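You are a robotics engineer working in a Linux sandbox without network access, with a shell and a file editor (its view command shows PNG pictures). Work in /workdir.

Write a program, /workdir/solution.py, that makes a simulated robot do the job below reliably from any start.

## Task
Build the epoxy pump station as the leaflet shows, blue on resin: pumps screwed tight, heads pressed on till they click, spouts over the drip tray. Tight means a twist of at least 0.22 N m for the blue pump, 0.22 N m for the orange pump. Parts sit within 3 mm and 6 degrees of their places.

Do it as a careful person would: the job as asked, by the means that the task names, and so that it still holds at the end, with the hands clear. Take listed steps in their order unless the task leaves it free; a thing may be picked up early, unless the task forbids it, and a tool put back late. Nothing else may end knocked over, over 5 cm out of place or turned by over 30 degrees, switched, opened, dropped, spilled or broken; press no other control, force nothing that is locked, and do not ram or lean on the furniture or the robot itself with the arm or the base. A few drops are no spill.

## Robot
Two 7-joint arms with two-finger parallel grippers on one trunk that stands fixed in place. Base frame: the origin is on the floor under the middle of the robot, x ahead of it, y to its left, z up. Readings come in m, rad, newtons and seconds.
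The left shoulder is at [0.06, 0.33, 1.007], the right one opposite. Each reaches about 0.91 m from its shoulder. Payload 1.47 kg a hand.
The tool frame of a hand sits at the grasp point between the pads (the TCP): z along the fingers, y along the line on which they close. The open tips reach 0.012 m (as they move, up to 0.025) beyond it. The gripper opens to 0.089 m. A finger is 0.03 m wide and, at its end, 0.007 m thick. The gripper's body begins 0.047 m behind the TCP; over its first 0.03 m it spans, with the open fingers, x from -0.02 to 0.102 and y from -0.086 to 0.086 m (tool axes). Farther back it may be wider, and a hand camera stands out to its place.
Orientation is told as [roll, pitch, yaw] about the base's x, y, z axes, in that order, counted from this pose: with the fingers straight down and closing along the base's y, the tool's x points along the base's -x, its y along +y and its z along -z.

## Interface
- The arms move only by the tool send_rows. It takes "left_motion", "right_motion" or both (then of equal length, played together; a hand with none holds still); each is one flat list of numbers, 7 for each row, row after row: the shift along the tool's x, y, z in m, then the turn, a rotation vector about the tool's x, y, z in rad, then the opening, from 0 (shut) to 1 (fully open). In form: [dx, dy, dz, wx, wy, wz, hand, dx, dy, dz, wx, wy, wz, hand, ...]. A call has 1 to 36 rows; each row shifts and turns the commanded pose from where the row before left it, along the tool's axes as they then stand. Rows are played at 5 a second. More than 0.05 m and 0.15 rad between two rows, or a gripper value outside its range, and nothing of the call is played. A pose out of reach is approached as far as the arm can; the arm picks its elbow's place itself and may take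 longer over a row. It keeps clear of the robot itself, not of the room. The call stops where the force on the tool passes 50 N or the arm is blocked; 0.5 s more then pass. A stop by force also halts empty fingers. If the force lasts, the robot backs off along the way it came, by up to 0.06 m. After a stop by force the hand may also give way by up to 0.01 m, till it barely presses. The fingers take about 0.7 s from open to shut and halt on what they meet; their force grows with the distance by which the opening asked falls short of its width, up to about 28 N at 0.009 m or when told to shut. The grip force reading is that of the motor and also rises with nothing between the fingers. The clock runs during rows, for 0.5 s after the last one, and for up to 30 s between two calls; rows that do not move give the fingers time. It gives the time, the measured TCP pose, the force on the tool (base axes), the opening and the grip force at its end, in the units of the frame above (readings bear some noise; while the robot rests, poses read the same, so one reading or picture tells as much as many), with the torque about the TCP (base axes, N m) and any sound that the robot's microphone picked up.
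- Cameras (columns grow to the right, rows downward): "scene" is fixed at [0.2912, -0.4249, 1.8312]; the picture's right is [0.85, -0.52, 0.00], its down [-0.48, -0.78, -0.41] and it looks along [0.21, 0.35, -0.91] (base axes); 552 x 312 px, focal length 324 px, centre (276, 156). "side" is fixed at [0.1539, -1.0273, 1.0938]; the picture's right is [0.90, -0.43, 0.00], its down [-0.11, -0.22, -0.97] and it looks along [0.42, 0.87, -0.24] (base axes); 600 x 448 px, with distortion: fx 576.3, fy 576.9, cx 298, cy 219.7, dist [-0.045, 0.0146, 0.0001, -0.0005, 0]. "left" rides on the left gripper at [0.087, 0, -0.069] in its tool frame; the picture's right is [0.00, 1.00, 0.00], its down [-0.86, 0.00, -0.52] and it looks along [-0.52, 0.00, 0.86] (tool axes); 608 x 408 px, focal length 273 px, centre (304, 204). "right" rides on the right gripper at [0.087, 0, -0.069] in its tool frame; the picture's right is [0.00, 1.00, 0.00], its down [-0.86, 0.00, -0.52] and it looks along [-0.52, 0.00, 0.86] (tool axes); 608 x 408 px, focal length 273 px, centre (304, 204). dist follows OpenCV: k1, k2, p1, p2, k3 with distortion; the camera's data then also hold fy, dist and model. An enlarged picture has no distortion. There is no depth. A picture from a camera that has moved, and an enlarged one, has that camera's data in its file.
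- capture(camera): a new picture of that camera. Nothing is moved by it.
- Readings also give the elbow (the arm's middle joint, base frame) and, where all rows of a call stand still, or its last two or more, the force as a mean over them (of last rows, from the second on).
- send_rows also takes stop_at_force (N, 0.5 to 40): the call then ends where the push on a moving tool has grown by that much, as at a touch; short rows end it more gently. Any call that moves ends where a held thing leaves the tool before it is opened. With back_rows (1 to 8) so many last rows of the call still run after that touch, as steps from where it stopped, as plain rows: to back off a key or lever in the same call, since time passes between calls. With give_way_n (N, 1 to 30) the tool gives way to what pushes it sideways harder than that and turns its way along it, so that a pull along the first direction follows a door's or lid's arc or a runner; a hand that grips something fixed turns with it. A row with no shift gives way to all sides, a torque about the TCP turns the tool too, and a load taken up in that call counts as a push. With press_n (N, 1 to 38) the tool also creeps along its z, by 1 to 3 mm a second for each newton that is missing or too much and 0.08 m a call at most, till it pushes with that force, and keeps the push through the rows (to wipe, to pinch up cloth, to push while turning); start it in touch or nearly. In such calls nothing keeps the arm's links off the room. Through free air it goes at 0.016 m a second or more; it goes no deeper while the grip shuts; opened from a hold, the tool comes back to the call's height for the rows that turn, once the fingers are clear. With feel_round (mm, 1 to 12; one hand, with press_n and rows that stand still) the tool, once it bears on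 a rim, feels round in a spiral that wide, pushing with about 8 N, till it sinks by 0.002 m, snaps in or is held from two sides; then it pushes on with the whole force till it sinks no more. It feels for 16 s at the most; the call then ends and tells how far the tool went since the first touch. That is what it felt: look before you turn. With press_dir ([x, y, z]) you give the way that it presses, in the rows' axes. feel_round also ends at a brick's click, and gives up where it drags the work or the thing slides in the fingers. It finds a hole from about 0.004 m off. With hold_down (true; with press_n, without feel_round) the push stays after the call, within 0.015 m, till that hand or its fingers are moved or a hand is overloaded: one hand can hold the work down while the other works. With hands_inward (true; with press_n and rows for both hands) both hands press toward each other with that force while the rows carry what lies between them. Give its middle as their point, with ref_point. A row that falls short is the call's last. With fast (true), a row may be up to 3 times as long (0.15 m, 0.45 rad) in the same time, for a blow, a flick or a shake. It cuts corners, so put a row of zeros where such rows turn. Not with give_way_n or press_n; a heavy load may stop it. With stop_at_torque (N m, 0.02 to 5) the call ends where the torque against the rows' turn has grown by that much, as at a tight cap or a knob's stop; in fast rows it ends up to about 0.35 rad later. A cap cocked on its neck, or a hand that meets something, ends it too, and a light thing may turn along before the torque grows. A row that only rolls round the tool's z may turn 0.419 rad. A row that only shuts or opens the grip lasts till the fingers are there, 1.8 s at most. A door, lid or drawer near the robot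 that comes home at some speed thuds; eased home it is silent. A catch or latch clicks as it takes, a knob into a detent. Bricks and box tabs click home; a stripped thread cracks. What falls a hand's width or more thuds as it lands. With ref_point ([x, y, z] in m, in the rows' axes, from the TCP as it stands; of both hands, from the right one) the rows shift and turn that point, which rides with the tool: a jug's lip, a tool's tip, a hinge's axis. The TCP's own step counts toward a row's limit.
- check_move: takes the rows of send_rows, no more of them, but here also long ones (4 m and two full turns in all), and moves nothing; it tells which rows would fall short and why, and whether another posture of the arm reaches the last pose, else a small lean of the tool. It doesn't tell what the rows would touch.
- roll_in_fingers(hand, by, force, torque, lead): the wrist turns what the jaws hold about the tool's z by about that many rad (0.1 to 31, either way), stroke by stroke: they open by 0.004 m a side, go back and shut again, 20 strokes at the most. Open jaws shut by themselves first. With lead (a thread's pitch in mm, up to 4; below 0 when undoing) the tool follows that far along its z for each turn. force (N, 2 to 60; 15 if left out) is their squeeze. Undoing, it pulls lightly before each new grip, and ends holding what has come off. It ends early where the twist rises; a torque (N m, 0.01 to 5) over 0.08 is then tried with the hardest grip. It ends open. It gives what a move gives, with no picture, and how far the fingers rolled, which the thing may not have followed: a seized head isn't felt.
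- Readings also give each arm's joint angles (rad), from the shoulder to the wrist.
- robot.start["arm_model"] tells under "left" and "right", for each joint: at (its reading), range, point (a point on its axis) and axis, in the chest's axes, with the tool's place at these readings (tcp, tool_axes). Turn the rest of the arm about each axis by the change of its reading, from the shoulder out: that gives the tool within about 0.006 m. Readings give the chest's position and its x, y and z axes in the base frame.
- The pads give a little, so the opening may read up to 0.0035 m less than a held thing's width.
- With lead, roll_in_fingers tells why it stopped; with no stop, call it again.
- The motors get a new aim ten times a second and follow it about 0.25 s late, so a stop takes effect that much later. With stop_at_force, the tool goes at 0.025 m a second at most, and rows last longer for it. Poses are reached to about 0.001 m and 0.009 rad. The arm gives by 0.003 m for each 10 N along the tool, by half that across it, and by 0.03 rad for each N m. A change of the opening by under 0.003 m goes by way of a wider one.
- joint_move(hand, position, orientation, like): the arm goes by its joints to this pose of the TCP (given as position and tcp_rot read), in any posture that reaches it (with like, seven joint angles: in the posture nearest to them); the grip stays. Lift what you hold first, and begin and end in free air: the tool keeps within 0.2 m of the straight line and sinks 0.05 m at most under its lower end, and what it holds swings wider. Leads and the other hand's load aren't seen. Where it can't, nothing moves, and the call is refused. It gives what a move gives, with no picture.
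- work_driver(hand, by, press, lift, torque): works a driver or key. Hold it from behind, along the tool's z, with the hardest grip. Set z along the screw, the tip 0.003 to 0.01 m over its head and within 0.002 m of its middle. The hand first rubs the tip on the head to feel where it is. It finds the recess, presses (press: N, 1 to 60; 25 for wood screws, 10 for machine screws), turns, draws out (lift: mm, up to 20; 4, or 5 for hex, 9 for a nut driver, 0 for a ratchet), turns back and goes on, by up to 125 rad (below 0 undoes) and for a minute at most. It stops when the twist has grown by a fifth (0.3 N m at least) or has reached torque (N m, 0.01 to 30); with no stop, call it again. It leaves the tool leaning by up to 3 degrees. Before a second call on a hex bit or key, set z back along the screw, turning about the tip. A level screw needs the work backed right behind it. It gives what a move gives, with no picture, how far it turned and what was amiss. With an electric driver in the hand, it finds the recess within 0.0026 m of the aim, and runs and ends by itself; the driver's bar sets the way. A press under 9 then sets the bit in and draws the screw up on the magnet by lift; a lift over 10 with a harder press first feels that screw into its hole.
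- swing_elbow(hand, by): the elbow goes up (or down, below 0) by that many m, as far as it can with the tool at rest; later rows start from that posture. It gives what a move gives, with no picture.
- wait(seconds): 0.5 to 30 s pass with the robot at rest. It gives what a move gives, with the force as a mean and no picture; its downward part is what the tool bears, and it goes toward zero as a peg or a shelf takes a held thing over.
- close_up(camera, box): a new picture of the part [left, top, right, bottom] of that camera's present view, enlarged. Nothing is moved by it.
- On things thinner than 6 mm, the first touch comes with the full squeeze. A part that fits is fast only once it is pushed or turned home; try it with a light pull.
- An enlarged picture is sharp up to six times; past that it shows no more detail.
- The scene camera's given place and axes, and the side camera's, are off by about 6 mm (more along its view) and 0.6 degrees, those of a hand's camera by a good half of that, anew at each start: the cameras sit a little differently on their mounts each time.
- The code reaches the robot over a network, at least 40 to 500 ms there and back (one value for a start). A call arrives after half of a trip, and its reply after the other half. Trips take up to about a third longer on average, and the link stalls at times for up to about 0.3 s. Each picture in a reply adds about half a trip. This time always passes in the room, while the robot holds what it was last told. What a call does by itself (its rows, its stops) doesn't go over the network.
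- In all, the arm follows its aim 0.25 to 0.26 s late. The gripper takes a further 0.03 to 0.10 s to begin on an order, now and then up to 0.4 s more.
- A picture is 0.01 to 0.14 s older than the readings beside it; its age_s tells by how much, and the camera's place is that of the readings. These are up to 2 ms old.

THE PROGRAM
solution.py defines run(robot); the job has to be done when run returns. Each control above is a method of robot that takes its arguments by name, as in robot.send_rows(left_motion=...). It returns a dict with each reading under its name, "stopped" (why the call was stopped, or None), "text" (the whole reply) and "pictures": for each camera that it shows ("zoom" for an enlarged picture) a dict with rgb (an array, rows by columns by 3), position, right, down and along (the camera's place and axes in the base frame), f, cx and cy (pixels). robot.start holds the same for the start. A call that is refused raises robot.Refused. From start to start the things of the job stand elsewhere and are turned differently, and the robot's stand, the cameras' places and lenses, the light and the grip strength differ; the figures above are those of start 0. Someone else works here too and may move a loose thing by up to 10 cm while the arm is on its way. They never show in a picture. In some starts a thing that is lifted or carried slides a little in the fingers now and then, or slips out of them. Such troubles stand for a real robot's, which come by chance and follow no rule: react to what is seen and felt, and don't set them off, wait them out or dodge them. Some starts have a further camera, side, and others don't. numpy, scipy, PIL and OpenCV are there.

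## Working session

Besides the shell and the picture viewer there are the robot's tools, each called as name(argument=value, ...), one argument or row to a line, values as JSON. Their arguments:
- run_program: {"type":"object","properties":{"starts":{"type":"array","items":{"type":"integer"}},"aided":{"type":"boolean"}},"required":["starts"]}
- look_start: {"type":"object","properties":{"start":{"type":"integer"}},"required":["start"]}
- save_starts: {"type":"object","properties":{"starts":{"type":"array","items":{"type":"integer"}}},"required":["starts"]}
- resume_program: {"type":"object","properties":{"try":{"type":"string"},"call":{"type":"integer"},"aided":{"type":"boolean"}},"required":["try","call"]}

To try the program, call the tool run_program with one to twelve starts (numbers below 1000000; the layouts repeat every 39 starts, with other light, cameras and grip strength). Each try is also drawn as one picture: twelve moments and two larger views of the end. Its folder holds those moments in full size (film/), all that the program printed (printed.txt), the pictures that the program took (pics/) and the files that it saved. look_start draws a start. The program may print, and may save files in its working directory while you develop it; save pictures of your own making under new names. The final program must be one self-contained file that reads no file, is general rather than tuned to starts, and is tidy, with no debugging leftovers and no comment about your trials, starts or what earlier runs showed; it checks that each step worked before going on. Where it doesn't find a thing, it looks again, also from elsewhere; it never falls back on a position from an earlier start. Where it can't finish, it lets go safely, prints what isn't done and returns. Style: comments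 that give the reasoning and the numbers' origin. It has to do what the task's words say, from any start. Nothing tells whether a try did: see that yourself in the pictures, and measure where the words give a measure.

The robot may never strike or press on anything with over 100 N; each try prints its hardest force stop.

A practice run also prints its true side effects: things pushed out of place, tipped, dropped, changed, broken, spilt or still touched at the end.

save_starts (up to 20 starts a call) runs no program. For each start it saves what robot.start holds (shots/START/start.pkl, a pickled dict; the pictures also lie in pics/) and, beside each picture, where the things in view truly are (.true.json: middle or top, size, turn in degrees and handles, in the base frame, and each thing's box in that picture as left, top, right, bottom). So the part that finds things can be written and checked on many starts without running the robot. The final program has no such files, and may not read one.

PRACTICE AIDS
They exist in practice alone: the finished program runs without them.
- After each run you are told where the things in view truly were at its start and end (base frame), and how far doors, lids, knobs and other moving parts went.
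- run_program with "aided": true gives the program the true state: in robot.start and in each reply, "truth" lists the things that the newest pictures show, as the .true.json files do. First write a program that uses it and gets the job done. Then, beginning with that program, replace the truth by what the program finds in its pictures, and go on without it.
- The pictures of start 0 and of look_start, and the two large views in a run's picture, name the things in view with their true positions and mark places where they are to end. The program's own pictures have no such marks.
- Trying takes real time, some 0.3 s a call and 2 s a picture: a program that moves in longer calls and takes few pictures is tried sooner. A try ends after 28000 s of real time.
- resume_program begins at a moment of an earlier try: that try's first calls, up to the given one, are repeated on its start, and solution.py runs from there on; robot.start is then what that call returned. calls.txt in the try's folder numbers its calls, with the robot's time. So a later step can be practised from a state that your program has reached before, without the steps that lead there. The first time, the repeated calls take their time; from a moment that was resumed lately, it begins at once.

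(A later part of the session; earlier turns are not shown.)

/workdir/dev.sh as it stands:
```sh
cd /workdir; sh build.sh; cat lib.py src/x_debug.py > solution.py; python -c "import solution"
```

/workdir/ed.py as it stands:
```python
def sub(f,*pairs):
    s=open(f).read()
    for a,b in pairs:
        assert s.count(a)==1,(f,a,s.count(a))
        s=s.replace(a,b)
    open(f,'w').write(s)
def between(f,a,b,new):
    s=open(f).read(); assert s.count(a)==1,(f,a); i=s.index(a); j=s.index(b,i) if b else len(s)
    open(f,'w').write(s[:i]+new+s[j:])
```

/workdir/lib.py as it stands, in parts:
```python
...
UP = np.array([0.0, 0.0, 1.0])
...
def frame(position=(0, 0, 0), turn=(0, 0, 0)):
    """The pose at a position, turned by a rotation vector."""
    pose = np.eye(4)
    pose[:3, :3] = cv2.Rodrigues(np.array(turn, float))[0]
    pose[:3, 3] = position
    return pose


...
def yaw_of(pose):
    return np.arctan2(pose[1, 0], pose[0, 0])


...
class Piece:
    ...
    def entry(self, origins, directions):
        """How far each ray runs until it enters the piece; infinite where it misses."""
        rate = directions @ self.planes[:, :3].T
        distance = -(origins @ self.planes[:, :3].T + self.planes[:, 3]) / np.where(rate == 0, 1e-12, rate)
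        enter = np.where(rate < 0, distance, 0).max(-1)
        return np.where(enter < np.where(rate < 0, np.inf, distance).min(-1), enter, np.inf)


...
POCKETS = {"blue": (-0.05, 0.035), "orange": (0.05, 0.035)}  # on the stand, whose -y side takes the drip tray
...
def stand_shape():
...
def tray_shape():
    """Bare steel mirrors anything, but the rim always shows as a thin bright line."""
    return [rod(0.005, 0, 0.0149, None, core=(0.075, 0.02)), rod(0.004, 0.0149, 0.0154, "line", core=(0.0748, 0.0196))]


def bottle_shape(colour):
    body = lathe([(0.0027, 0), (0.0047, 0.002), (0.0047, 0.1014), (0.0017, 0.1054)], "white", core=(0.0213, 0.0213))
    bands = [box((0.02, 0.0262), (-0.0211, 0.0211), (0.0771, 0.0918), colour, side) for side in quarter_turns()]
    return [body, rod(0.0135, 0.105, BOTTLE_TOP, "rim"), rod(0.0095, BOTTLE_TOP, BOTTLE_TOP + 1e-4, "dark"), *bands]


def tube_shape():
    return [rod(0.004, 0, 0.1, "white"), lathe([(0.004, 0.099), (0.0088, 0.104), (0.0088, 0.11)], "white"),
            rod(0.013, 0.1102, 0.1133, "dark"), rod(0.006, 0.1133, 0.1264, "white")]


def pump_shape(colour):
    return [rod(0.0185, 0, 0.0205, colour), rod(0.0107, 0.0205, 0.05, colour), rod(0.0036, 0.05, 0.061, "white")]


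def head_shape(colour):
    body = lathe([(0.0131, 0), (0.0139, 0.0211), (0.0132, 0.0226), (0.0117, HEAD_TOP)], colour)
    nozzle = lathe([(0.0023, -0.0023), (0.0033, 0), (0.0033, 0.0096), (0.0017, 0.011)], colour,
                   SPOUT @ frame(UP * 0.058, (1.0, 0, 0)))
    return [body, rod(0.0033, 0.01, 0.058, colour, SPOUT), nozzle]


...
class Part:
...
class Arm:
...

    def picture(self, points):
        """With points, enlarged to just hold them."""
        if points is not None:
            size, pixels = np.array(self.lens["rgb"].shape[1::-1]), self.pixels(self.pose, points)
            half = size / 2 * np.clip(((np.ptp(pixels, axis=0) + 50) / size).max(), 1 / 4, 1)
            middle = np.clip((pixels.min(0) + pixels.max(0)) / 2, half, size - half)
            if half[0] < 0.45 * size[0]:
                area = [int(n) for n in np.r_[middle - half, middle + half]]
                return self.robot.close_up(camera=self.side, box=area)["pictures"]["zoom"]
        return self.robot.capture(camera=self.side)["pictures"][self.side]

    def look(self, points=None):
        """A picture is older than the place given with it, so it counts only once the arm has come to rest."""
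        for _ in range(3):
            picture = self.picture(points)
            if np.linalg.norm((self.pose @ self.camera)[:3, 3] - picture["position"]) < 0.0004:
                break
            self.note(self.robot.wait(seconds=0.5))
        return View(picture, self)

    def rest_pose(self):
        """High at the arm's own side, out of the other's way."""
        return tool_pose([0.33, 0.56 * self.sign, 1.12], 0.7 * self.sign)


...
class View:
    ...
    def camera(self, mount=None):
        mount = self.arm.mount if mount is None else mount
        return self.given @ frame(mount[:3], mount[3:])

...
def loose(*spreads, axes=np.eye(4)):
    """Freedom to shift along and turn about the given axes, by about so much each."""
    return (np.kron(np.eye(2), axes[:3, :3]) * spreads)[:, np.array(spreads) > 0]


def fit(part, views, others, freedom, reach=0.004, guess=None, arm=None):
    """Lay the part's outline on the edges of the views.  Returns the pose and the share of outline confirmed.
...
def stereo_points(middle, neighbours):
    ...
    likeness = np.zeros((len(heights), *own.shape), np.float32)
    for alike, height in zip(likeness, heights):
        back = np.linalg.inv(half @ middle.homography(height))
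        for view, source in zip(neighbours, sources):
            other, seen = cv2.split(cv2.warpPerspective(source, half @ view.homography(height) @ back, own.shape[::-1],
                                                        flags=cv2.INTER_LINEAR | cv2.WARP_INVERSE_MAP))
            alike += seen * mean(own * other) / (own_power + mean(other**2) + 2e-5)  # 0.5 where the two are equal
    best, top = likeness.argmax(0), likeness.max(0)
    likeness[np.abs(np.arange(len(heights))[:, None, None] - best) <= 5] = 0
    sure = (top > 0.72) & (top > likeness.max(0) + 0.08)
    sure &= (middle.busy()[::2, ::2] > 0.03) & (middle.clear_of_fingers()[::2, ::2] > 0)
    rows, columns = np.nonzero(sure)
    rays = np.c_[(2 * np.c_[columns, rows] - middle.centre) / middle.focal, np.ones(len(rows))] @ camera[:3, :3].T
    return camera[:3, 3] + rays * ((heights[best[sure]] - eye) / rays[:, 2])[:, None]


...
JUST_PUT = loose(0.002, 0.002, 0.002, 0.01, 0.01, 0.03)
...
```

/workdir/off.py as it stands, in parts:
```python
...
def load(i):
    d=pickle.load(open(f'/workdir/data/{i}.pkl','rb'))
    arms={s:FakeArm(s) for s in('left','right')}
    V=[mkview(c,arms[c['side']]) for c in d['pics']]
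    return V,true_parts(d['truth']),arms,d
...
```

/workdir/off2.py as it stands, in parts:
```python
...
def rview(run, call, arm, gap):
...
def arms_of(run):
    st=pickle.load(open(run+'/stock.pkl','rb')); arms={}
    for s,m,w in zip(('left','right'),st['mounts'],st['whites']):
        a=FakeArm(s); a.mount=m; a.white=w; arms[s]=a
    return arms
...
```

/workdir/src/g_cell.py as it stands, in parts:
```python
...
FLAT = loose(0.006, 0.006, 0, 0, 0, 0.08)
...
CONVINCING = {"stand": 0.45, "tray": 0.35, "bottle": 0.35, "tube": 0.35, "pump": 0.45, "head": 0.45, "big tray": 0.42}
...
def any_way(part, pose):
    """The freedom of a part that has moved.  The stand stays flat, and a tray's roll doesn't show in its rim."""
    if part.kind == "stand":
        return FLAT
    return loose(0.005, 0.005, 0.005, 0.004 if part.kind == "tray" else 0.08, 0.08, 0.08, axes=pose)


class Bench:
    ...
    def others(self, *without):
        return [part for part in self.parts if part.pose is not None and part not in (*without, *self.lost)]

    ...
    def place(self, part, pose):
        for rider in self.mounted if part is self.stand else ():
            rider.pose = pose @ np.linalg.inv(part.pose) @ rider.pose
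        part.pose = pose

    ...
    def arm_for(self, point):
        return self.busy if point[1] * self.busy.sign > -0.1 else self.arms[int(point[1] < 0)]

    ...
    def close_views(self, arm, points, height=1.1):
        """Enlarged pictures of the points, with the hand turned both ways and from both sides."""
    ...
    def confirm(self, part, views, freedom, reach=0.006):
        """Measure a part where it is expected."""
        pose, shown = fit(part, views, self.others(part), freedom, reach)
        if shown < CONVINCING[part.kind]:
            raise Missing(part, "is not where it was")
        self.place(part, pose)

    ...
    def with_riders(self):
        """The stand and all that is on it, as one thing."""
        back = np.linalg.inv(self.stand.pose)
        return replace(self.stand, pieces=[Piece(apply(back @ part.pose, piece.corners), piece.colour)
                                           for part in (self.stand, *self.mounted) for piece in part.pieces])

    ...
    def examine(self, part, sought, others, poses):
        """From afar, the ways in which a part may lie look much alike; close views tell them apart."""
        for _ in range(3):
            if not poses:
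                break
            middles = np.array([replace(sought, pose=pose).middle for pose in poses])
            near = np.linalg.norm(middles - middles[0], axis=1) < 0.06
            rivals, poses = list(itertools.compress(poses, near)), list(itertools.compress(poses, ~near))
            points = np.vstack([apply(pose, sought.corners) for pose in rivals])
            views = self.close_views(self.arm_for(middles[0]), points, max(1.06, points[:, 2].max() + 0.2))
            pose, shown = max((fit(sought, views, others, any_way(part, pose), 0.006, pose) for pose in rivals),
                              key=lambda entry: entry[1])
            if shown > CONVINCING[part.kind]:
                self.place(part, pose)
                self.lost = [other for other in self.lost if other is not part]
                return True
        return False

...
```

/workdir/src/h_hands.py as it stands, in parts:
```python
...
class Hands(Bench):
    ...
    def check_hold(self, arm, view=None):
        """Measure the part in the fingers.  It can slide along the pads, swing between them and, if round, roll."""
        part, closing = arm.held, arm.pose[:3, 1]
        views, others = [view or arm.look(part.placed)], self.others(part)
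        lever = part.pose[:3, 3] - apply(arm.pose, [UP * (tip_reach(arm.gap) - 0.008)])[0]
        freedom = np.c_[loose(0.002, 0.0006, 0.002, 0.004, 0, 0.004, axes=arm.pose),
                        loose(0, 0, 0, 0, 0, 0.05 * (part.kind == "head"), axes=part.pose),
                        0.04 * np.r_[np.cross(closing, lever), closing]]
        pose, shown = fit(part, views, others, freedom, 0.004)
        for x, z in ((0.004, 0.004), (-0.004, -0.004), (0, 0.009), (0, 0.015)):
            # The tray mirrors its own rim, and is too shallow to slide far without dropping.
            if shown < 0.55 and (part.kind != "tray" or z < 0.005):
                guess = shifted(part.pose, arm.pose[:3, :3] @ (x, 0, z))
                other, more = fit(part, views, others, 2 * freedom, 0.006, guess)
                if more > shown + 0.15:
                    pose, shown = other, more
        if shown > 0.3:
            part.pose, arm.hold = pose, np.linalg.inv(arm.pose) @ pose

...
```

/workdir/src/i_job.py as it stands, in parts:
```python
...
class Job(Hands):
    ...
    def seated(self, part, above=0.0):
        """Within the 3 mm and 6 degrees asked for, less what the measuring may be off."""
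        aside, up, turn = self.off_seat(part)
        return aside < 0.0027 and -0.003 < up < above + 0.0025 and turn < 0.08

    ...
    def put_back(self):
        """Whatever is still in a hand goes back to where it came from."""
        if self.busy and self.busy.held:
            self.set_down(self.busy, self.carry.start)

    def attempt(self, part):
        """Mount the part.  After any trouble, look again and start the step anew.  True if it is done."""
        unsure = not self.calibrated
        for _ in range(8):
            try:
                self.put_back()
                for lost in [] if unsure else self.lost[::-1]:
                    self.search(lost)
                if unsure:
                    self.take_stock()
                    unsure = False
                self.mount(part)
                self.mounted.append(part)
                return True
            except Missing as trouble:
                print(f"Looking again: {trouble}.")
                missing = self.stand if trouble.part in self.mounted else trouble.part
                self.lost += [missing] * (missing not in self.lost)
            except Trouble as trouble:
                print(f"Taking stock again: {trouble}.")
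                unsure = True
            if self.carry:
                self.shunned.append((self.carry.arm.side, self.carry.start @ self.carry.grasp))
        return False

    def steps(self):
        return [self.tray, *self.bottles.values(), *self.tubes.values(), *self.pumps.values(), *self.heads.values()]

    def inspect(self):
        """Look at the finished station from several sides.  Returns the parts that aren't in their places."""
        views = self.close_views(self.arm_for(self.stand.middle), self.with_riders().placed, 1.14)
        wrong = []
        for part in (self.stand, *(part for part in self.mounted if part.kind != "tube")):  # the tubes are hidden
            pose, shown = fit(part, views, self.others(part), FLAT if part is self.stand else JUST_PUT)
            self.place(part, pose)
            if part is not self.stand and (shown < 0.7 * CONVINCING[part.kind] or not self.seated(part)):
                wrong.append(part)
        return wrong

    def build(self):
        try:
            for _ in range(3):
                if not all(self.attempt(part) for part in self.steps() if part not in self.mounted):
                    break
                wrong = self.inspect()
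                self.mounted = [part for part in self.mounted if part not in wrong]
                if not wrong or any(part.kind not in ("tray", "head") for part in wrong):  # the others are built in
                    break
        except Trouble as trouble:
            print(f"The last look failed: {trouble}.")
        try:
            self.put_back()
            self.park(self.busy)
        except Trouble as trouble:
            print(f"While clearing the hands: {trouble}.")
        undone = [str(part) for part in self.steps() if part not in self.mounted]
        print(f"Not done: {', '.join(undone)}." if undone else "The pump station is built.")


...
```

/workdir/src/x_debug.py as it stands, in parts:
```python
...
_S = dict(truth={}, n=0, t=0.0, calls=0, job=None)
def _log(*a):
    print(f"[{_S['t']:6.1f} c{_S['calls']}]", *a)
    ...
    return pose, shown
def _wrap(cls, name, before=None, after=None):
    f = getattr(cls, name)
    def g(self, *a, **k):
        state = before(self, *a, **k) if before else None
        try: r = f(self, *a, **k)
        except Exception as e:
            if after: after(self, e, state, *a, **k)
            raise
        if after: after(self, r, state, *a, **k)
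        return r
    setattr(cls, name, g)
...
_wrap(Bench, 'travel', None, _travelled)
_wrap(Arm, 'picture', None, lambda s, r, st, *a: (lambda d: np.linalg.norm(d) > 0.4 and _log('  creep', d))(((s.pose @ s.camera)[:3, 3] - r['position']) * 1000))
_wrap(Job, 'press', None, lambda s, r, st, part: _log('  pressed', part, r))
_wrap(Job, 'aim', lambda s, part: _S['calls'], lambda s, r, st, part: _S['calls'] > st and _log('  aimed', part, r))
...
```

```bash
cd /workdir; ls runs/024_start44 | head -20; tail -n 5 runs/024_start44/calls.txt | cut -c1-200; grep -v creep runs/024_start44/printed.txt | tail -n 10 | cut -c1-200; for s in 39 48 49 51 52 53 54 55 56 57 58; do echo == $s $(grep -c creep runs/024_start$s/printed.txt) $(grep -E 'END real' runs/024_start$s/printed.txt); grep -E 'again|Not done|built|CRASH|failed|MOVED|SEARCH|aimed' runs/024_start$s/printed.txt | cut -c1-170 | head -12; done
```

```text
calls.txt
film
film.png
pics
printed.txt
solution.py
186 231.4 s wait
187 231.7 s close_up
188 233.0 s wait
189 233.2 s close_up
190 234.6 s wait
== 39 306 [1372.9 c884] END real 2796 cpu 180
The pump station is built.
== 48 304 [1052.7 c870] END real 2597 cpu 182
The pump station is built.
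== 49 311 [1067.3 c883] END real 2596 cpu 179
The pump station is built.
== 51 312 [1251.0 c909] END real 2812 cpu 180
Not done: orange pump, blue head.
== 52 301 [1241.3 c870] END real 2792 cpu 181
The pump station is built.
== 53 299 [1405.1 c896] END real 2854 cpu 186
The pump station is built.
== 54 312 [1188.7 c930] END real 2710 cpu 181
The pump station is built.
== 55 285 [1244.2 c846] END real 2695 cpu 176
The pump station is built.
== 56 331 [1518.4 c943] END real 2922 cpu 212
[ 676.0 c443] !!! MOVED blue pump [0.758, -0.358, 0.775] -> [0.737, -0.326, 0.775] tilt 0 last seen at 673.8
[ 679.2 c444] !!! MOVED blue pump [0.737, -0.326, 0.775] -> [0.729, -0.315, 0.775] tilt 0 last seen at 676.0
Looking again: the blue pump is not where it was.
[ 685.2 c449] SEARCH blue pump
The pump station is built.
== 57 312 [1152.3 c922] END real 2666 cpu 182
[ 345.1 c289]     send_rows {'press_n': 10, 'feel_round': 4} stopped: stopped in row 2 (right hand): it sank and bears again, or is held from two sides; the com []
The pump station is built.
== 58 313 [1183.5 c950] END real 2687 cpu 194
Looking again: the tray left the fingers.
[ 260.2 c206] SEARCH tray
[ 423.3 c346]     send_rows {'press_n': 10, 'feel_round': 4} stopped: stopped in row 2 (left hand): it sank and bears again, or is held from two sides; the comm []
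The pump station is built.
```

```bash
cd /workdir && grep -v creep runs/024_start51/printed.txt | grep -m1 -A60 'MOUNT blue head' | cut -c1-190
```

```text
[1038.7 c747] MOUNT blue head
[1038.7 c747] PLAN blue head fallen 0 cost 3.7 right w 0.0278 tool [ 795.4 -201.   783.3] angles [ 9.6 17.1  0. ] slack 0.039 goal [646.9 -36.7 908.5] 0 cpu 1.0
[1056.4 c757]   confirm blue head f63 shown 0.88 moved [ 0.5  1.5 -0.3] err [-0.6  0.6  0.5] yaw 0.6 tilt 0.1/0 
[1064.1 c765]   confirm blue head f64 shown 0.92 moved [ 0.  -0.1 -0.4] err [-0.6  0.5  0.1] yaw 0.4 tilt 0.0/0 
[1075.4 c776]   hold blue head f65 shown 0.44 moved [-0.9  0.5  0.1] gap 0.0280 err [ 2.4 -3.   0.2] yaw 9.4 tilt 0.2/1
[1086.0 c783]   hold blue head f66 shown 0.61 moved [0.6 0.6 0.1] gap 0.0280 err [ 2.6  3.2 -0.5] yaw 9.5 tilt 0.8/1
[1086.0 c783]   confirm blue pump f67 shown 0.73 moved [ 0.4 -0.7 -0. ] err [-0.6  0.6  0.8] yaw 0.0 tilt 0.1/0 
[1092.1 c790]   hold blue head f68 shown 0.56 moved [ 0.1  0.1 -0.4] gap 0.0280 err [ 2.6  3.8 -0.1] yaw 9.7 tilt 0.3/0
[1092.1 c790]   confirm blue pump f69 shown 0.80 moved [-0.2  0.3 -0.1] err [-0.8  0.8  0.7] yaw 0.0 tilt 0.2/0 
[1096.1 c792]     send_rows {'stop_at_force': 8} stopped: stopped in row 8 (right hand): the force on the tool changed by as much as was asked; the  []
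[1098.7 c793]     send_rows {'stop_at_force': 20} stopped: None ['heard: snap']
[1098.7 c793]   insert None force [-1.9 -1.8 14.7]
[1106.3 c801]   confirm blue head f70 shown 0.54 moved [0.1 0.  0.5] err [ 1.7  3.7 -0.3] yaw 9.5 tilt 0.0/1 
[1119.2 c806]   pressed blue head None
[1123.7 c812]   confirm blue head f71 shown 0.58 moved [-1.2  1.3 -1.1] err [ 0.2  4.7 -0.9] yaw 8.5 tilt 0.1/0 
[1123.7 c812]   seated blue head True [ 1.8 -1.1 18.7]
[1123.7 c812]   mounted blue head None err [ 0.2  4.7 -0.9] yaw 8.5 tilt 0.1/0
[1123.7 c812] MOUNT orange head
[1123.7 c812] PLAN orange head fallen 0 cost 1.0 left w 0.0278 tool [ 492.  -133.3  771.3] angles [89.4  8.6  0. ] slack 0.055 goal [682.7  57.4 908.5] 0 cpu 0.9
[1141.2 c822]   confirm orange head f72 shown 0.92 moved [ 0.1  0.2 -0.9] err [0.4 0.8 0.3] yaw -0.5 tilt 0.0/0 
[1149.9 c831]   confirm orange head f73 shown 0.96 moved [-0.  -0.1 -0.3] err [0.4 0.6 0. ] yaw -0.5 tilt 0.0/0 
[1161.9 c842]   hold orange head f74 shown 0.93 moved [0.3 0.2 0.4] gap 0.0276 err [ 0.4  1.2 -0.1] yaw -0.5 tilt 0.2/0
[1171.9 c849]   hold orange head f75 shown 0.87 moved [-0.5  0.8 -0.3] gap 0.0276 err [ 0.5 -0.3  0.1] yaw -0.1 tilt 0.4/0
[1171.9 c849]   confirm orange pump f76 shown 0.81 moved [ 0.2 -0.9 -0.1] err [0.7 0.3 1.3] yaw 0.0 tilt 0.3/0 
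[1178.0 c856]   hold orange head f77 shown 0.85 moved [0.3 0.1 0.2] gap 0.0276 err [1.2 0.4 1. ] yaw 0.3 tilt 0.3/1
[1178.0 c856]   confirm orange pump f78 shown 0.83 moved [ 0.1  0.  -0. ] err [0.9 0.3 1.2] yaw 0.0 tilt 0.3/0 
[1182.0 c858]     send_rows {'stop_at_force': 8} stopped: stopped in row 8 (left hand): the force on the tool changed by as much as was asked; the c []
[1184.4 c859]     send_rows {'stop_at_force': 20} stopped: None ['heard: snap']
[1184.4 c859]   insert None force [-3.   0.2 13.8]
[1192.0 c867]   confirm orange head f79 shown 0.90 moved [-1.  -0.2  0.2] err [ 0.4 -0.   0.4] yaw -0.5 tilt 0.0/0 
[1200.6 c872]   pressed orange head None
[1205.1 c878]   confirm orange head f80 shown 0.90 moved [-0.7 -0.5  0.6] err [ 0.8 -0.1  0.8] yaw -0.1 tilt 0.0/0 
[1205.1 c878]   seated orange head True [0.8 0.6 5. ]
[1205.1 c878]   mounted orange head None err [ 0.8 -0.1  0.8] yaw -0.1 tilt 0.0/0
[1240.1 c907]   seated tray True [ 0.3  0.2 10.1]
[1240.1 c907]   seated blue bottle True [0.5 0.3 4.7]
[1240.1 c907]   seated orange bottle True [ 1.9  0.8 13.3]
[1240.1 c907]   seated blue pump True [1.7 0.9 2.6]
[1240.1 c907]   seated orange pump False [3.7 1.1 6.5]
[1240.1 c907]   seated orange head True [0.4 1.1 7.4]
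Not done: orange pump, blue head.
[1251.0 c909] END real 2812 cpu 180
                                                                                                                                                                                              
```

```bash
cd /workdir && for s in 39 48 49 51 52 53; do echo == $s; grep creep runs/024_start$s/printed.txt | awk 'NR%24==3' | cut -c1-60 | sed 's/ *creep//' | tr '\n' ' '; echo; done; tail -c 300 runs/024_start44/printed.txt; echo; ls runs/024_start44/pics | tail -n 4; free -g; nproc; dmesg 2>/dev/null | tail -n 3
```

```text
== 39
[  18.3 c11] [ 0.6 -0.9  0.2] [  78.7 c67] [ 0.5 -0.5  0.3] [ 143.6 c125] [ 1.5 -1.2  0.3] [ 256.1 c183] [ 0.8 -0.9  0.1] [ 399.6 c257] [ 0.9 -0.8 -0. ] [ 484.0 c319] [ 0.9 -0.7  0.2] [ 585.2 c388] [ 1.2 -1.   0.2] [ 679.8 c457] [-0.1 -0.8  0.3] [ 802.4 c531] [0.7 0.1 0. ] [ 937.6 c612] [ 1.5 -0.9  0.3] [1071.1 c689] [0.7 0.2 0.1] [1193.4 c765] [ 0.  -1.1  0.2] [1297.0 c839] [ 1.   0.3 -0.1] 
== 48
[  16.2 c11] [ 0.2  1.  -0.3] [  57.1 c67] [ 0.2  0.9 -0.3] [ 102.5 c125] [0.3 1.4 0.1] [ 190.1 c183] [ 0.7  0.8 -0.2] [ 282.3 c248] [ 0.1  1.  -0.2] [ 346.9 c313] [ 0.4  1.2 -0.4] [ 432.2 c384] [-0.4  1.4  0.2] [ 512.3 c449] [-0.7  1.2  0.4] [ 599.3 c520] [-1.   0.4  0.2] [ 717.1 c604] [-0.8  0.9  0.4] [ 814.8 c677] [-1.2  0.5  0.3] [ 920.5 c756] [0.2 1.9 0.1] [1009.3 c836] [-0.4  1.7  0.2] 
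== 49
[  12.6 c9] [-0.4 -0.4 -0.3] [  53.8 c65] [-0.8 -0.3 -0.6] [  98.8 c122] [-0.5 -1.1  0.2] [ 194.1 c182] [-0.5 -0.4 -0.3] [ 291.7 c248] [-0.7 -0.7  0.6] [ 359.9 c315] [-0.1 -1.   0.7] [ 446.2 c381] [-0.3 -0.8  0.4] [ 513.7 c447] [-0.5 -0.8  0.7] [ 604.8 c520] [ 0.  -0.6  0.4] [ 721.7 c604] [ 0.1 -0.9  0.2] [ 819.5 c678] [ 0.2 -0.6  0.6] [ 926.3 c757] [ 0.5 -1.   0.3] [ 994.6 c824] [ 0.1 -0.7  0.1] 
== 51
[  16.1 c11] [-0.1 -1.5  0.3] [  65.7 c67] [-0.4 -1.2  0.2] [ 120.4 c125] [ 0.4 -1.9  0.4] [ 216.2 c183] [-0.4 -1.3  0.1] [ 328.3 c249] [ 0.3 -2.1  0.4] [ 412.1 c317] [-0.  -1.1  0.3] [ 511.6 c386] [ 0.8 -1.9  0.1] [ 596.7 c455] [ 1.1 -0.8 -0.3] [ 684.7 c524] [ 0.9 -0.1 -0.1] [ 825.8 c611] [ 0.8 -2.   0. ] [ 938.1 c686] [ 0.6 -0.8  0. ] [1074.0 c775] [ 0.3 -1.9 -0.2] [1170.4 c848] [-0.3 -1.2  0.3] 
== 52
[  16.2 c11] [-1.  -0.6 -0.4] [  69.5 c67] [-1.3 -0.7 -0.2] [ 126.2 c125] [-0.7 -0.7 -0.4] [ 229.6 c183] [-1.2  0.1 -0.1] [ 350.4 c250] [-0.9 -1.1 -0. ] [ 439.3 c318] [-0.8 -0.7 -0.2] [ 519.0 c382] [-0.6 -0.9  0. ] [ 606.3 c451] [-0.9 -0.8  0.3] [ 695.5 c519] [-0.1 -0.8  0.1] [ 839.2 c604] [-1.2 -0.5 -0.2] [ 944.3 c676] [-0.3 -0.9  0.1] [1080.7 c760] [-1.3 -0.3  0.2] [1201.3 c844] [-1.2 -0.1  0.1] 
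== 53
[  18.5 c11] [-1.   0.5 -0.4] [  78.0 c67] [-0.6  0.3 -0.2] [ 141.3 c125] [-1.2  0.  -0.3] [ 289.7 c188] [-0.9  0.4 -0.3] [ 393.7 c261] [-0.6  0.3 -0.3] [ 503.0 c331] [-1.   0.1 -0.1] [ 597.7 c398] [-1.5 -0.4  0.1] [ 697.3 c466] [-0.7  0.4 -0.2] [ 827.9 c543] [-0.8 -0.1 -0.3] [ 958.1 c623] [-0.9 -0.8 -0. ] [1156.9 c730] [-0.8 -0.6 -0.1] [1270.2 c805] [-1.3  0.1 -0.1] [1368.0 c875] [-0.9 -1.  -0.2] 
]   creep [-0.6 -1.1 -0.1]
[ 215.8 c175]   creep [-0.6 -1.1 -0.1]
[ 220.8 c178]   creep [-0.9 -1.  -0.7]
[ 222.4 c180]   creep [-0.6 -1.  -0.5]
[ 224.0 c182]   creep [-0.6 -1.  -0.5]
[ 229.9 c185]   creep [ 0.7 -0.7 -0.2]
[ 231.4 c187]   creep [ 0.5 -0.7 -0.1]
[ 233.0 c189]   creep [ 0.5 -0.7 -0.1]

214_zoom.json
214_zoom.png
216_zoom.json
216_zoom.png
               total        used        free      shared  buff/cache   available
Mem:               3           0           3           0           0           3
Swap:              0           0           0
2
```

```bash
cd /workdir && python - <<'EOF'
import pickle,glob,numpy as np
from lib import *
np.set_printoptions(precision=2,suppress=True,linewidth=200)
for f in sorted(glob.glob('shots/*/start.pkl'))[:8]:
    s=pickle.load(open(f,'rb'))
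    class R: start=s
    for side in ('left','right'):
        a=Arm(R,side); 
        print(f,side,a.camera[:3,3]*1000, s[side+'_tcp_rot'], s[side+'_position'], s['pictures'][side]['position'])
EOF
python -c "
from PIL import Image
im=[Image.open(f'/workdir/runs/024_start51/{n}') for n in ['f065_hold_bluehead.jpg','f066_hold_bluehead.jpg','f070_confirm_bluehead.jpg','f071_confirm_bluehead.jpg']]
W=Image.new('RGB',(1216,816))
for i,m in enumerate(im): W.paste(m.resize((608,408)),((i%2)*608,(i//2)*408))
W.save('/workdir/tmp/m.png')"
```

```text
shots/0/start.pkl left [ 87.3   0.  -69.4] [0.0, 0.0, 0.0] [0.435, 0.158, 1.0685] [0.35 0.16 1.14]
shots/0/start.pkl right [ 87.4  -0.2 -68.5] [0.0, 0.0, 0.0] [0.344, -0.6124, 1.093] [ 0.26 -0.61  1.16]
shots/1/start.pkl left [ 86.8   0.4 -69.3] [0.0, 0.0, 0.0] [0.4576, 0.0704, 1.0486] [0.37 0.07 1.12]
shots/1/start.pkl right [ 86.76   0.54 -69.07] [0.002, -0.002, 0.0] [0.3072, -0.6449, 1.0457] [ 0.22 -0.64  1.11]
shots/10/start.pkl left [ 86.5  -0.2 -69.2] [0.0, 0.0, 0.0] [0.4552, 0.0841, 1.0237] [0.37 0.08 1.09]
shots/10/start.pkl right [ 85.9    0.07 -68.9 ] [0.0, 0.0, 0.002] [0.3794, -0.2644, 1.0905] [ 0.29 -0.26  1.16]
shots/11/start.pkl left [ 87.5   0.  -69.3] [0.0, 0.0, 0.0] [0.4303, 0.1708, 1.0614] [0.34 0.17 1.13]
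shots/11/start.pkl right [ 87.1  -0.1 -68.5] [0.0, 0.0, 0.0] [0.4123, -0.2097, 1.0761] [ 0.33 -0.21  1.14]
shots/12/start.pkl left [ 85.8   0.  -69. ] [0.0, 0.0, 0.0] [0.4323, 0.1646, 1.0247] [0.35 0.16 1.09]
shots/12/start.pkl right [ 85.9   0.  -68.7] [0.0, 0.0, 0.0] [0.3517, -0.6044, 1.0135] [ 0.27 -0.6   1.08]
shots/13/start.pkl left [ 87.   -0.5 -69.4] [0.0, 0.0, 0.0] [0.4477, 0.1167, 1.0564] [0.36 0.12 1.13]
shots/13/start.pkl right [ 87.3  -0.7 -68.8] [0.0, 0.0, 0.0] [0.4912, -0.2597, 1.0066] [ 0.4  -0.26  1.08]
shots/14/start.pkl left [ 86.6   0.2 -69.2] [0.0, 0.0, 0.0] [0.4091, 0.2167, 1.0289] [0.32 0.22 1.1 ]
shots/14/start.pkl right [ 86.3   0.5 -69. ] [0.0, 0.0, 0.0] [0.4774, -0.2106, 0.9885] [ 0.39 -0.21  1.06]
shots/15/start.pkl left [ 87.1   0.3 -69.6] [0.0, 0.0, 0.0] [0.431, 0.1684, 1.0342] [0.34 0.17 1.1 ]
shots/15/start.pkl right [ 87.3   -0.13 -68.8 ] [0.0, 0.0, 0.002] [0.4208, -0.1924, 1.0324] [ 0.33 -0.19  1.1 ]
```

View /workdir/tmp/m.png

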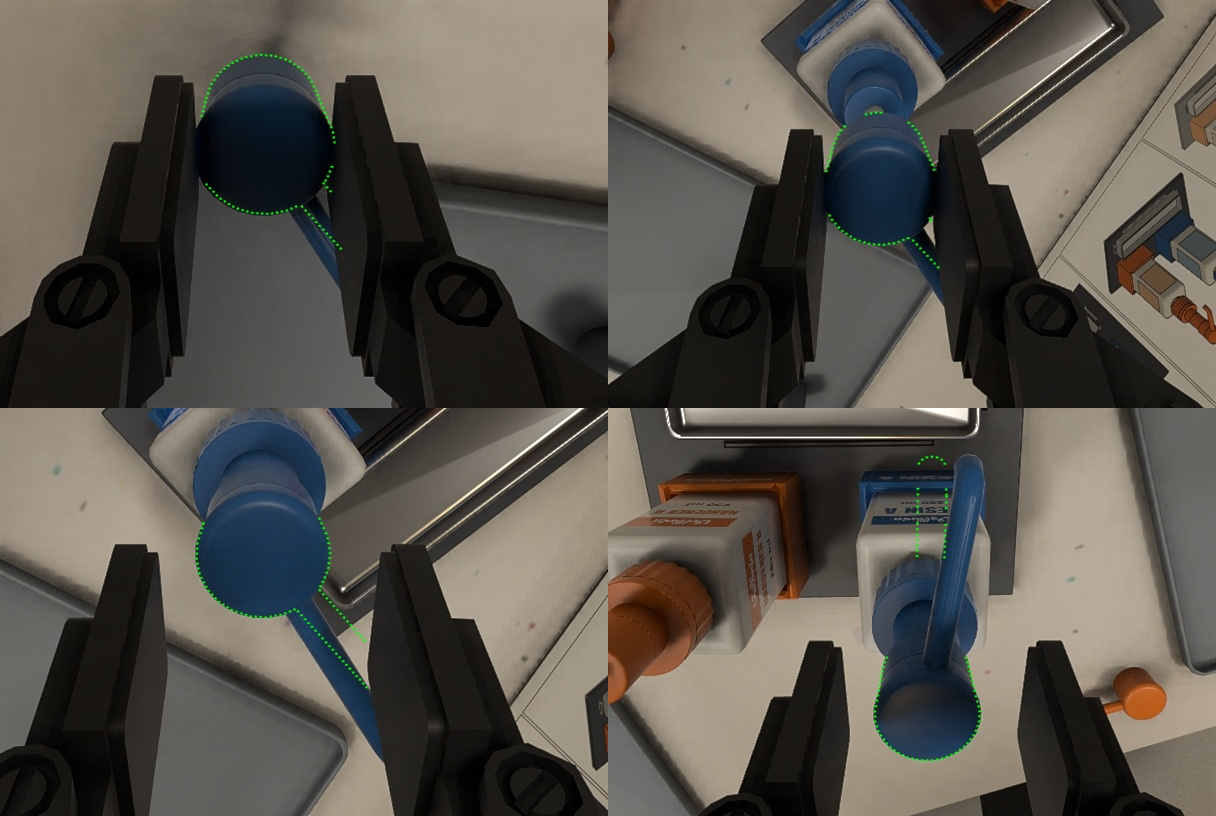

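```bash
cd /workdir && python - <<'EOF'
from ed import *
between('src/c_arm.py','    def picture(self, points):','    def rest_pose','''    def look(self, points=None):
        """A new view from the hand's camera; with points, enlarged to just hold them."""
        if points is not None:
            size, pixels = np.array(self.lens["rgb"].shape[1::-1]), self.pixels(self.pose, points)
            half = size / 2 * np.clip(((np.ptp(pixels, axis=0) + 50) / size).max(), 1 / 4, 1)
            middle = np.clip((pixels.min(0) + pixels.max(0)) / 2, half, size - half)
            if half[0] < 0.45 * size[0]:
                area = [int(n) for n in np.r_[middle - half, middle + half]]
                return View(self.robot.close_up(camera=self.side, box=area)["pictures"]["zoom"], self)
        return View(self.robot.capture(camera=self.side)["pictures"][self.side], self)

''')
sub('src/e_search.py',('''    likeness[np.abs(np.arange(len(heights))[:, None, None] - best) <= 5] = 0
''','''    for level, alike in enumerate(likeness):
        alike[np.abs(best - level) <= 5] = 0
'''))
s=open('src/d_vision.py').read()
s+='''

def best_fit(fits):
    return max(fits, key=lambda entry: entry[1])


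def measure(part, views, others, freedom, reach=0.004, guess=None):
    """Like fit, but it also finds a head that has swivelled, which only its thin spout shows."""
    pose, shown = fit(part, views, others, freedom, reach, guess)
    if part.kind == "head" and 0.3 < shown < 0.8:
        body, spout = replace(part, pieces=part.pieces[:1], pose=pose), replace(part, pieces=part.pieces[1:])
        swivel = loose(0, 0, 0, 0, 0, 0.03, axes=pose)
        for angles in (np.arange(-0.4, 0.45, 0.1), np.arange(0.5, 5.85, 0.1)):  # 0.1 rad is a spout's width at its end
            turned, clear = best_fit(fit(spout, views, [*others, body], swivel, 0.003, pose @ frame(turn=UP * angle))
                                     for angle in angles)
            if clear > 0.55:
                return fit(part, views, others, freedom, 0.003, turned)
    return pose, shown
'''
open('src/d_vision.py','w').write(s)
sub('src/x_debug.py',('''_wrap(Arm, 'picture', None, lambda s, r, st, *a: (lambda d: np.linalg.norm(d) > 0.4 and _log('  creep', d))(((s.pose @ s.camera)[:3, 3] - r['position']) * 1000))
''',''))
EOF
sh build.sh
cat > tmp/sp.py <<'EOF'
from off2 import *
import lib
run='runs/024_start51'
st=pickle.load(open(run+'/state8.pkl','rb')); arms=arms_of(run)
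parts=[Part('stand','',stand_shape()),Part('tray','',tray_shape())]+[Part('bottle',c,bottle_shape(c)) for c in POCKETS]+[Part('tube',c,tube_shape()) for c in POCKETS]+[Part('head',c,head_shape(c)) for c in POCKETS]+[Part('pump',c,pump_shape(c)) for c in POCKETS]
for p,q in zip(parts,st['poses']): p.pose=q
h=parts[6]; others=[p for p in parts if p is not h]
print(np.degrees(yaw_of(h.pose)))
_f=lib.fit
for call in (801,812):
  v=rview(run,call,arms['right'],0.038 if call==801 else 0.042)
  for d in (0,0.5,-1.2,3):
    t=time.time(); g=h.pose@frame(turn=UP*d)
    pose,shown=measure(h,[v],others,JUST_PUT,0.006,g); print(call,d,'%.1f %.2f %.1fs'%(np.degrees(yaw_of(pose)),shown,time.time()-t), 'plain %.2f'%fit(h,[v],others,JUST_PUT,0.006,g)[1])
  body, spout = replace(h, pieces=h.pieces[:1], pose=pose), replace(h, pieces=h.pieces[1:])
  print(np.array([fit(spout,[v],[*others,body],loose(0,0,0,0,0,.03),0.003,h.pose@frame(turn=UP*a))[1] for a in np.arange(-.4,5.85,.1)]))
EOF
OMP_NUM_THREADS=1 python - < tmp/sp.py
```

```text
68.5181834100174Traceback (most recent call last):
  File "<stdin>", line 11, in <module>
  File "/workdir/off2.py", line 9, in rview
    f=files[calls.index(call)]
            ~~~~~~~~~~~^^^^^^
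ValueError: 801 is not in list
```

```bash
cd /workdir && sed -n '799,804p;810,815p' runs/024_start51/calls.txt; ls runs/024_start51/pics | wc -l; grep -c -E 'close_up|capture' runs/024_start51/calls.txt; sed -i 's/for call in (801,812)/for call in (800,811)/; s/call==801/call==800/' tmp/sp.py; OMP_NUM_THREADS=1 python - < tmp/sp.py
```

```text
799 1104.8 s wait
800 1105.0 s close_up
801 1106.3 s wait
802 1111.9 s send_rows
803 1113.2 s send_rows
804 1116.6 s send_rows
810 1122.2 s wait
811 1122.4 s close_up
812 1123.7 s wait
813 1129.3 s send_rows
814 1130.5 s joint_move
815 1131.4 s send_rows
632
312
68.5181834100174
800 0 60.4 0.91 1.3s plain 0.52
800 0.5 60.4 0.91 8.3s plain 0.55
800 -1.2 60.4 0.91 7.1s plain 0.47
800 3 60.4 0.91 7.7s plain 0.70
[0.07 0.07 0.76 0.77 0.03 0.03 0.05 0.03 0.04 0.02 0.01 0.02 0.04 0.03 0.08 0.1  0.14 0.05 0.09 0.02 0.28 0.04 0.06 0.1  0.05 0.05 0.04 0.08 0.09 0.   0.   0.   0.06 0.05 0.04 0.21 0.03 0.15 0.02
 0.01 0.   0.   0.   0.   0.   0.   0.01 0.04 0.04 0.   0.03 0.   0.03 0.   0.03 0.   0.   0.   0.01 0.   0.   0.02 0.01]
811 0 60.3 0.85 1.3s plain 0.60
811 0.5 60.3 0.85 6.8s plain 0.48
811 -1.2 60.3 0.85 5.3s plain 0.44
811 3 60.3 0.84 5.2s plain 0.62
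[0.06 0.11 0.62 0.62 0.05 0.06 0.05 0.08 0.06 0.21 0.07 0.13 0.09 0.07 0.04 0.03 0.1  0.09 0.07 0.   0.   0.   0.03 0.   0.   0.04 0.   0.   0.01 0.   0.   0.   0.03 0.   0.03 0.   0.   0.01 0.01
 0.04 0.   0.   0.02 0.01 0.04 0.   0.   0.   0.   0.06 0.02 0.05 0.01 0.07 0.08 0.01 0.   0.   0.   0.02 0.03 0.02 0.02]
```

```bash
cd /workdir && python - <<'EOF'
from ed import *
sub('src/d_vision.py',('if clear > 0.55:','if clear > 0.42:'))
sub('src/g_cell.py',('''        pose, shown = fit(part, views, self.others(part), freedom, reach)
        if shown < CONVINCING[part.kind]:''','''        pose, shown = measure(part, views, self.others(part), freedom, reach)
        if shown < CONVINCING[part.kind]:'''),
('''            pose, shown = max((fit(sought, views, others, any_way(part, pose), 0.006, pose) for pose in rivals),
                              key=lambda entry: entry[1])
''','''            pose, shown = best_fit(fit(sought, views, others, any_way(part, pose), 0.006, pose) for pose in rivals)
'''))
sub('src/h_hands.py',('pose, shown = fit(part, views, others, freedom, 0.004)','pose, shown = measure(part, views, others, freedom, 0.004)'))
between('src/i_job.py','    def inspect(self):','        try:\n            self.put_back()\n            self.park','''    def inspect(self):
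        """Look at the finished station from several sides.  The loose parts that are out of place count as undone."""
        views = self.close_views(self.arm_for(self.stand.middle), self.with_riders().placed, 1.14)
        for part in (self.stand, *self.pumps.values(), self.tray, *self.heads.values()):
            pose, shown = measure(part, views, self.others(part), FLAT if part is self.stand else JUST_PUT)
            self.place(part, pose)
            if part.kind in ("tray", "head") and (shown < 0.7 * CONVINCING[part.kind] or not self.seated(part)):
                self.mounted.remove(part)

    def undone(self):
        return [part for part in self.steps() if part not in self.mounted]

    def build(self):
        try:
            for _ in range(3):
                if self.undone() and all(self.attempt(part) for part in self.undone()):
                    self.inspect()
        except Trouble as trouble:
            print(f"The last look failed: {trouble}.")
''')
sub('src/i_job.py',('''        undone = [str(part) for part in self.steps() if part not in self.mounted]
        print(f"Not done: {', '.join(undone)}." if undone else "The pump station is built.")''','''        print(f"Not done: {', '.join(map(str, self.undone()))}." if self.undone() else "The pump station is built.")'''))
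sub('src/x_debug.py',('''def _wrap(cls,''','''_measure = measure
def measure(part, views, *a, **k):
    pose, shown = _measure(part, views, *a, **k)
    _S['fit'] = views, pose, shown
    return pose, shown
def _wrap(cls,'''))
EOF
cat src/y_fast.py tmp/e3.py; sed -n '/def attempt/,$p' src/i_job.py
```

```text
_full_stock = Bench.take_stock
def _fast_stock(self):
    import glob
    if self.calibrated: return _full_stock(self)
    for arm in self.arms: self.park(arm)
    T = [t for t in self.robot.start['truth'] if t['name'] == 'pump stand'][0]
    c = min((pickle.load(open(f, 'rb')) for f in glob.glob('/workdir/data/c*.pkl')), key=lambda c: np.linalg.norm(c['poses'][0][:2, 3] - T['centre'][:2]))
    for p, q in zip(self.parts, c['poses']): p.pose = q
    self.fixed.heights = c['fixed']
    m = Terrain(parts=self.parts).around(0.014) > BENCH
    self.fixed.heights[m & (self.fixed.heights > BENCH + 0.0135) & (np.abs(self.fixed.heights - BENCH - 0.042) > 1e-4)] = BENCH
    fp = np.vstack([np.c_[map_cells(apply(p.pose, p.corners))] for p in self.parts] + [np.argwhere(np.abs(self.fixed.heights - BENCH - 0.004) < 1e-4)])
    cv2.fillConvexPoly(self.floor, cv2.convexHull(fp[:, ::-1].astype(np.int32)), 1)
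    for arm in self.arms:
        self.use(arm); views = []
        for y in (0.1, -0.1):
            self.travel(arm, arm.camera_pose([0.5, self.stand.pose[1, 3] / 2 + y * arm.sign, SURVEY_HEIGHT], 0, 0.42)); views.append(arm.look())
        views += self.close_views(arm, self.stand.placed)
        for reach in (0.014, 0.006, 0.003): self.stand.pose, shown = fit(self.stand, views, [], FLAT, reach, arm=arm)
    self.calibrated = True
    _stock(self, None, None)
Bench.take_stock = _fast_stock
Job.steps = lambda s: [s.bottles['blue'], s.tubes['blue'], s.pumps['blue'], s.heads['blue']]
    def attempt(self, part):
        """Mount the part.  After any trouble, look again and start the step anew.  True if it is done."""
        unsure = not self.calibrated
        for _ in range(8):
            try:
                self.put_back()
                for lost in [] if unsure else self.lost[::-1]:
                    self.search(lost)
                if unsure:
                    self.take_stock()
                    unsure = False
                self.mount(part)
                self.mounted.append(part)
                return True
            except Missing as trouble:
                print(f"Looking again: {trouble}.")
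                missing = self.stand if trouble.part in self.mounted else trouble.part
                self.lost += [missing] * (missing not in self.lost)
            except Trouble as trouble:
                print(f"Taking stock again: {trouble}.")
                unsure = True
            if self.carry:
                self.shunned.append((self.carry.arm.side, self.carry.start @ self.carry.grasp))
        return False

    def steps(self):
        return [self.tray, *self.bottles.values(), *self.tubes.values(), *self.pumps.values(), *self.heads.values()]

    def inspect(self):
        """Look at the finished station from several sides.  The loose parts that are out of place count as undone."""
        views = self.close_views(self.arm_for(self.stand.middle), self.with_riders().placed, 1.14)
        for part in (self.stand, *self.pumps.values(), self.tray, *self.heads.values()):
            pose, shown = measure(part, views, self.others(part), FLAT if part is self.stand else JUST_PUT)
            self.place(part, pose)
            if part.kind in ("tray", "head") and (shown < 0.7 * CONVINCING[part.kind] or not self.seated(part)):
                self.mounted.remove(part)

    def undone(self):
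        return [part for part in self.steps() if part not in self.mounted]

    def build(self):
        try:
            for _ in range(3):
                if self.undone() and all(self.attempt(part) for part in self.undone()):
                    self.inspect()
        except Trouble as trouble:
            print(f"The last look failed: {trouble}.")
        try:
            self.put_back()
            self.park(self.busy)
        except Trouble as trouble:
            print(f"While clearing the hands: {trouble}.")
        print(f"Not done: {', '.join(map(str, self.undone()))}." if self.undone() else "The pump station is built.")


def run(robot):
    Job(robot).build()
```

```bash
cd /workdir && grep -v creep runs/024_start58/printed.txt | grep -m1 -A26 'MOUNT tray' | cut -c1-200; grep -l 'left the fingers' runs/*/printed.txt | while read f; do echo $f; grep -B4 'left the fingers' $f | cut -c1-200 | head -6; done | head -50
```

```text
[ 195.5 c178] MOUNT tray
[ 195.5 c178] PLAN tray fallen 0 cost 3.0 right w 0.05 tool [436.6 216.4 772.1] angles [92.6 -0.   0.1] slack 0.053 goal [534.8 -49.4 749. ] 0 cpu 0.7
[ 242.2 c188]   confirm tray f1 shown 0.87 moved [ 0.2  0.3 -0.7] err [-0.2  0.7 -0.5] yaw -0.4 tilt 0.1/0 
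[ 248.9 c196]   confirm tray f2 shown 0.90 moved [-0.   0.  -0.1] err [-0.2  0.7 -0.6] yaw -0.4 tilt 0.1/0 
[ 257.1 c205]   hold tray f3 shown 0.70 moved [ 0.2 -0.2  0.6] gap 0.0500 err [-0.1  0.1  0.2] yaw -0.5 tilt 0.9/0
[ 260.2 c206]     send_rows {} stopped: stopped in row 10 (right hand): the held thing left the tool; the commanded pose is now th []
[ 260.2 c206]   travel right the tray left the fingers err [150.  -52.4 -55.2] [ -8.1  -2.8 -29.3] elbow [ 261.5 -252.7 1213. ] q [ 0.2  0.7  0.8  1.6 -0.5  1.1 -0.5] slack 0.136
[ 260.2 c206]   insert the tray left the fingers force [1.2 0.4 1.9]
[ 260.2 c206]   mounted tray the tray left the fingers err [ 16.8 -43.4  88.6] yaw -1.3 tilt 0.5/5
Looking again: the tray left the fingers.
[ 260.2 c206] SEARCH tray
[ 316.0 c252]   examine tray True 9 [(array([464.4, 143.2, 744.7]), 0), (array([464.9, 142.6, 749.6]), 0), (array([534.5, -47.5, 739.7]), 0), (array([534.4, -71.6, 740.3]), 0)] shown 0.84 err [0.2 0.4
[ 316.0 c252]   found tray None err [0.2 0.4 0.5] yaw 0.5 tilt 5.5/5
[ 316.0 c252] MOUNT tray
[ 316.0 c252] PLAN tray fallen 0 cost 2.7 right w 0.05 tool [465.1 145.3 779.3] angles [93.5 -5.5  0.1] slack 0.075 goal [534.8 -49.4 749. ] 0 cpu 0.5
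[ 332.6 c262]   confirm tray f4 shown 0.84 moved [-0.2 -0.2 -0.3] err [0.  0.3 0.2] yaw 0.3 tilt 6.6/5 
[ 340.1 c271]   confirm tray f5 shown 0.84 moved [-0.   0.3 -0.4] err [ 0.   0.5 -0.2] yaw 0.4 tilt 5.5/5 
[ 349.6 c281]   hold tray f6 shown 0.72 moved [-0.3 -0.2  0.4] gap 0.0500 err [-0.3  0.2 -0.4] yaw -0.6 tilt 5.7/5
[ 357.1 c288]   hold tray f7 shown 0.72 moved [-0.   0.1 -0.6] gap 0.0500 err [ 0.4  0.7 -0.9] yaw -0.1 tilt 0.6/1
[ 357.1 c288]   confirm stand f8 shown 0.79 moved [0.1 0.6 0. ] err [-0.1  1.2  0.5] yaw -0.3 tilt 0.0/0 
[ 362.6 c295]   hold tray f9 shown 0.74 moved [ 0.2 -0.3  0.6] gap 0.0500 err [0.  0.5 0.4] yaw -0.1 tilt 0.6/0
[ 362.6 c295]   confirm stand f10 shown 0.82 moved [ 0.2 -0.2  0. ] err [0.1 1.1 0.5] yaw -0.1 tilt 0.0/0 
[ 366.4 c297]     send_rows {'stop_at_force': 8} stopped: stopped in row 6 (right hand): the force on the tool changed by as much as was asked; the  []
[ 366.4 c297]   insert None force [-0.6  0.1 -0.1]
[ 372.5 c305]   confirm tray f11 shown 0.88 moved [ 0.6  0.3 -0.2] err [-0.3  0.4 -0.5] yaw -0.0 tilt 0.1/0 
[ 372.5 c305]   seated tray True [ 0.7 -0.2  2.1]
[ 372.5 c305]   mounted tray None err [-0.3  0.4 -0.5] yaw -0.0 tilt 0.1/0
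runs/021_start12/printed.txt
[ 479.9 c218]   travel right None err [-0.3 -0.2  0.8] [5.2 2.5 0.6] elbow [ 287.2 -152.8 1075.8] q [-2.3 -1.3  1.9  1.2  1.3  0.9 -0.3] slack 0.054
[ 479.9 c219]   confirm blue head f38 shown 0.79 moved [0.5 0.7 0.2] err [0.  0.1 1.2] yaw -0.1 tilt 0.1/0 
[ 484.5 c222]   confirm blue head f39 shown 0.81 moved [ 0.   0.1 -0.2] err [0.1 0.2 1.1] yaw -0.0 tilt 0.2/0 
[ 490.7 c225]     send_rows {} stopped: stopped in row 4 (right hand): the held thing left the tool; the commanded pose is now the []
[ 490.7 c225]   mounted blue head the blue head left the fingers err [-1.9 -2.8  1.1] yaw 16.0 tilt 0.2/0
the blue head left the fingers
runs/022_start40/printed.txt
[ 181.1 c65]   confirm tray f1 shown 0.80 moved [ 0.4  0.3 -2.4] err [ 0.7  0.6 -2.8] yaw 0.3 tilt 0.1/0 
[ 183.9 c67]   confirm tray f2 shown 0.82 moved [-0.1  0.1  0.2] err [ 0.6  0.7 -2.7] yaw 0.3 tilt 0.1/0 
[ 189.6 c71]   hold tray f3 shown 0.70 moved [0.3 0.  0.8] gap 0.0498 err [ 0.2  0.4 -1.2] yaw 0.3 tilt 0.8/0
[ 193.1 c72]     send_rows {} stopped: stopped in row 9 (right hand): the held thing left the tool; the commanded pose is now the []
[ 193.1 c72]   travel right the tray left the fingers err [ 25.  -23.3  12.6] [-4.2  0.  57.9] elbow [ 270.9 -326.7 1215.9] q [-0.1  0.6  0.5  1.8 -0.3  0.8 -1.2] slack 0.116
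[ 193.1 c72]   insert the tray left the fingers force [ 1.8 -1.6  0.1]
runs/024_start58/printed.txt
[ 254.7 c202]   creep [ 0.7 -0.4  0.1]
[ 255.9 c204]   creep [ 0.7 -0.5  0.1]
[ 257.1 c205]   hold tray f3 shown 0.70 moved [ 0.2 -0.2  0.6] gap 0.0500 err [-0.1  0.1  0.2] yaw -0.5 tilt 0.9/0
[ 260.2 c206]     send_rows {} stopped: stopped in row 10 (right hand): the held thing left the tool; the commanded pose is now th []
[ 260.2 c206]   travel right the tray left the fingers err [150.  -52.4 -55.2] [ -8.1  -2.8 -29.3] elbow [ 261.5 -252.7 1213. ] q [ 0.2  0.7  0.8  1.6 -0.5  1.1 -0.5] slack 0.136
[ 260.2 c206]   insert the tray left the fingers force [1.2 0.4 1.9]
```

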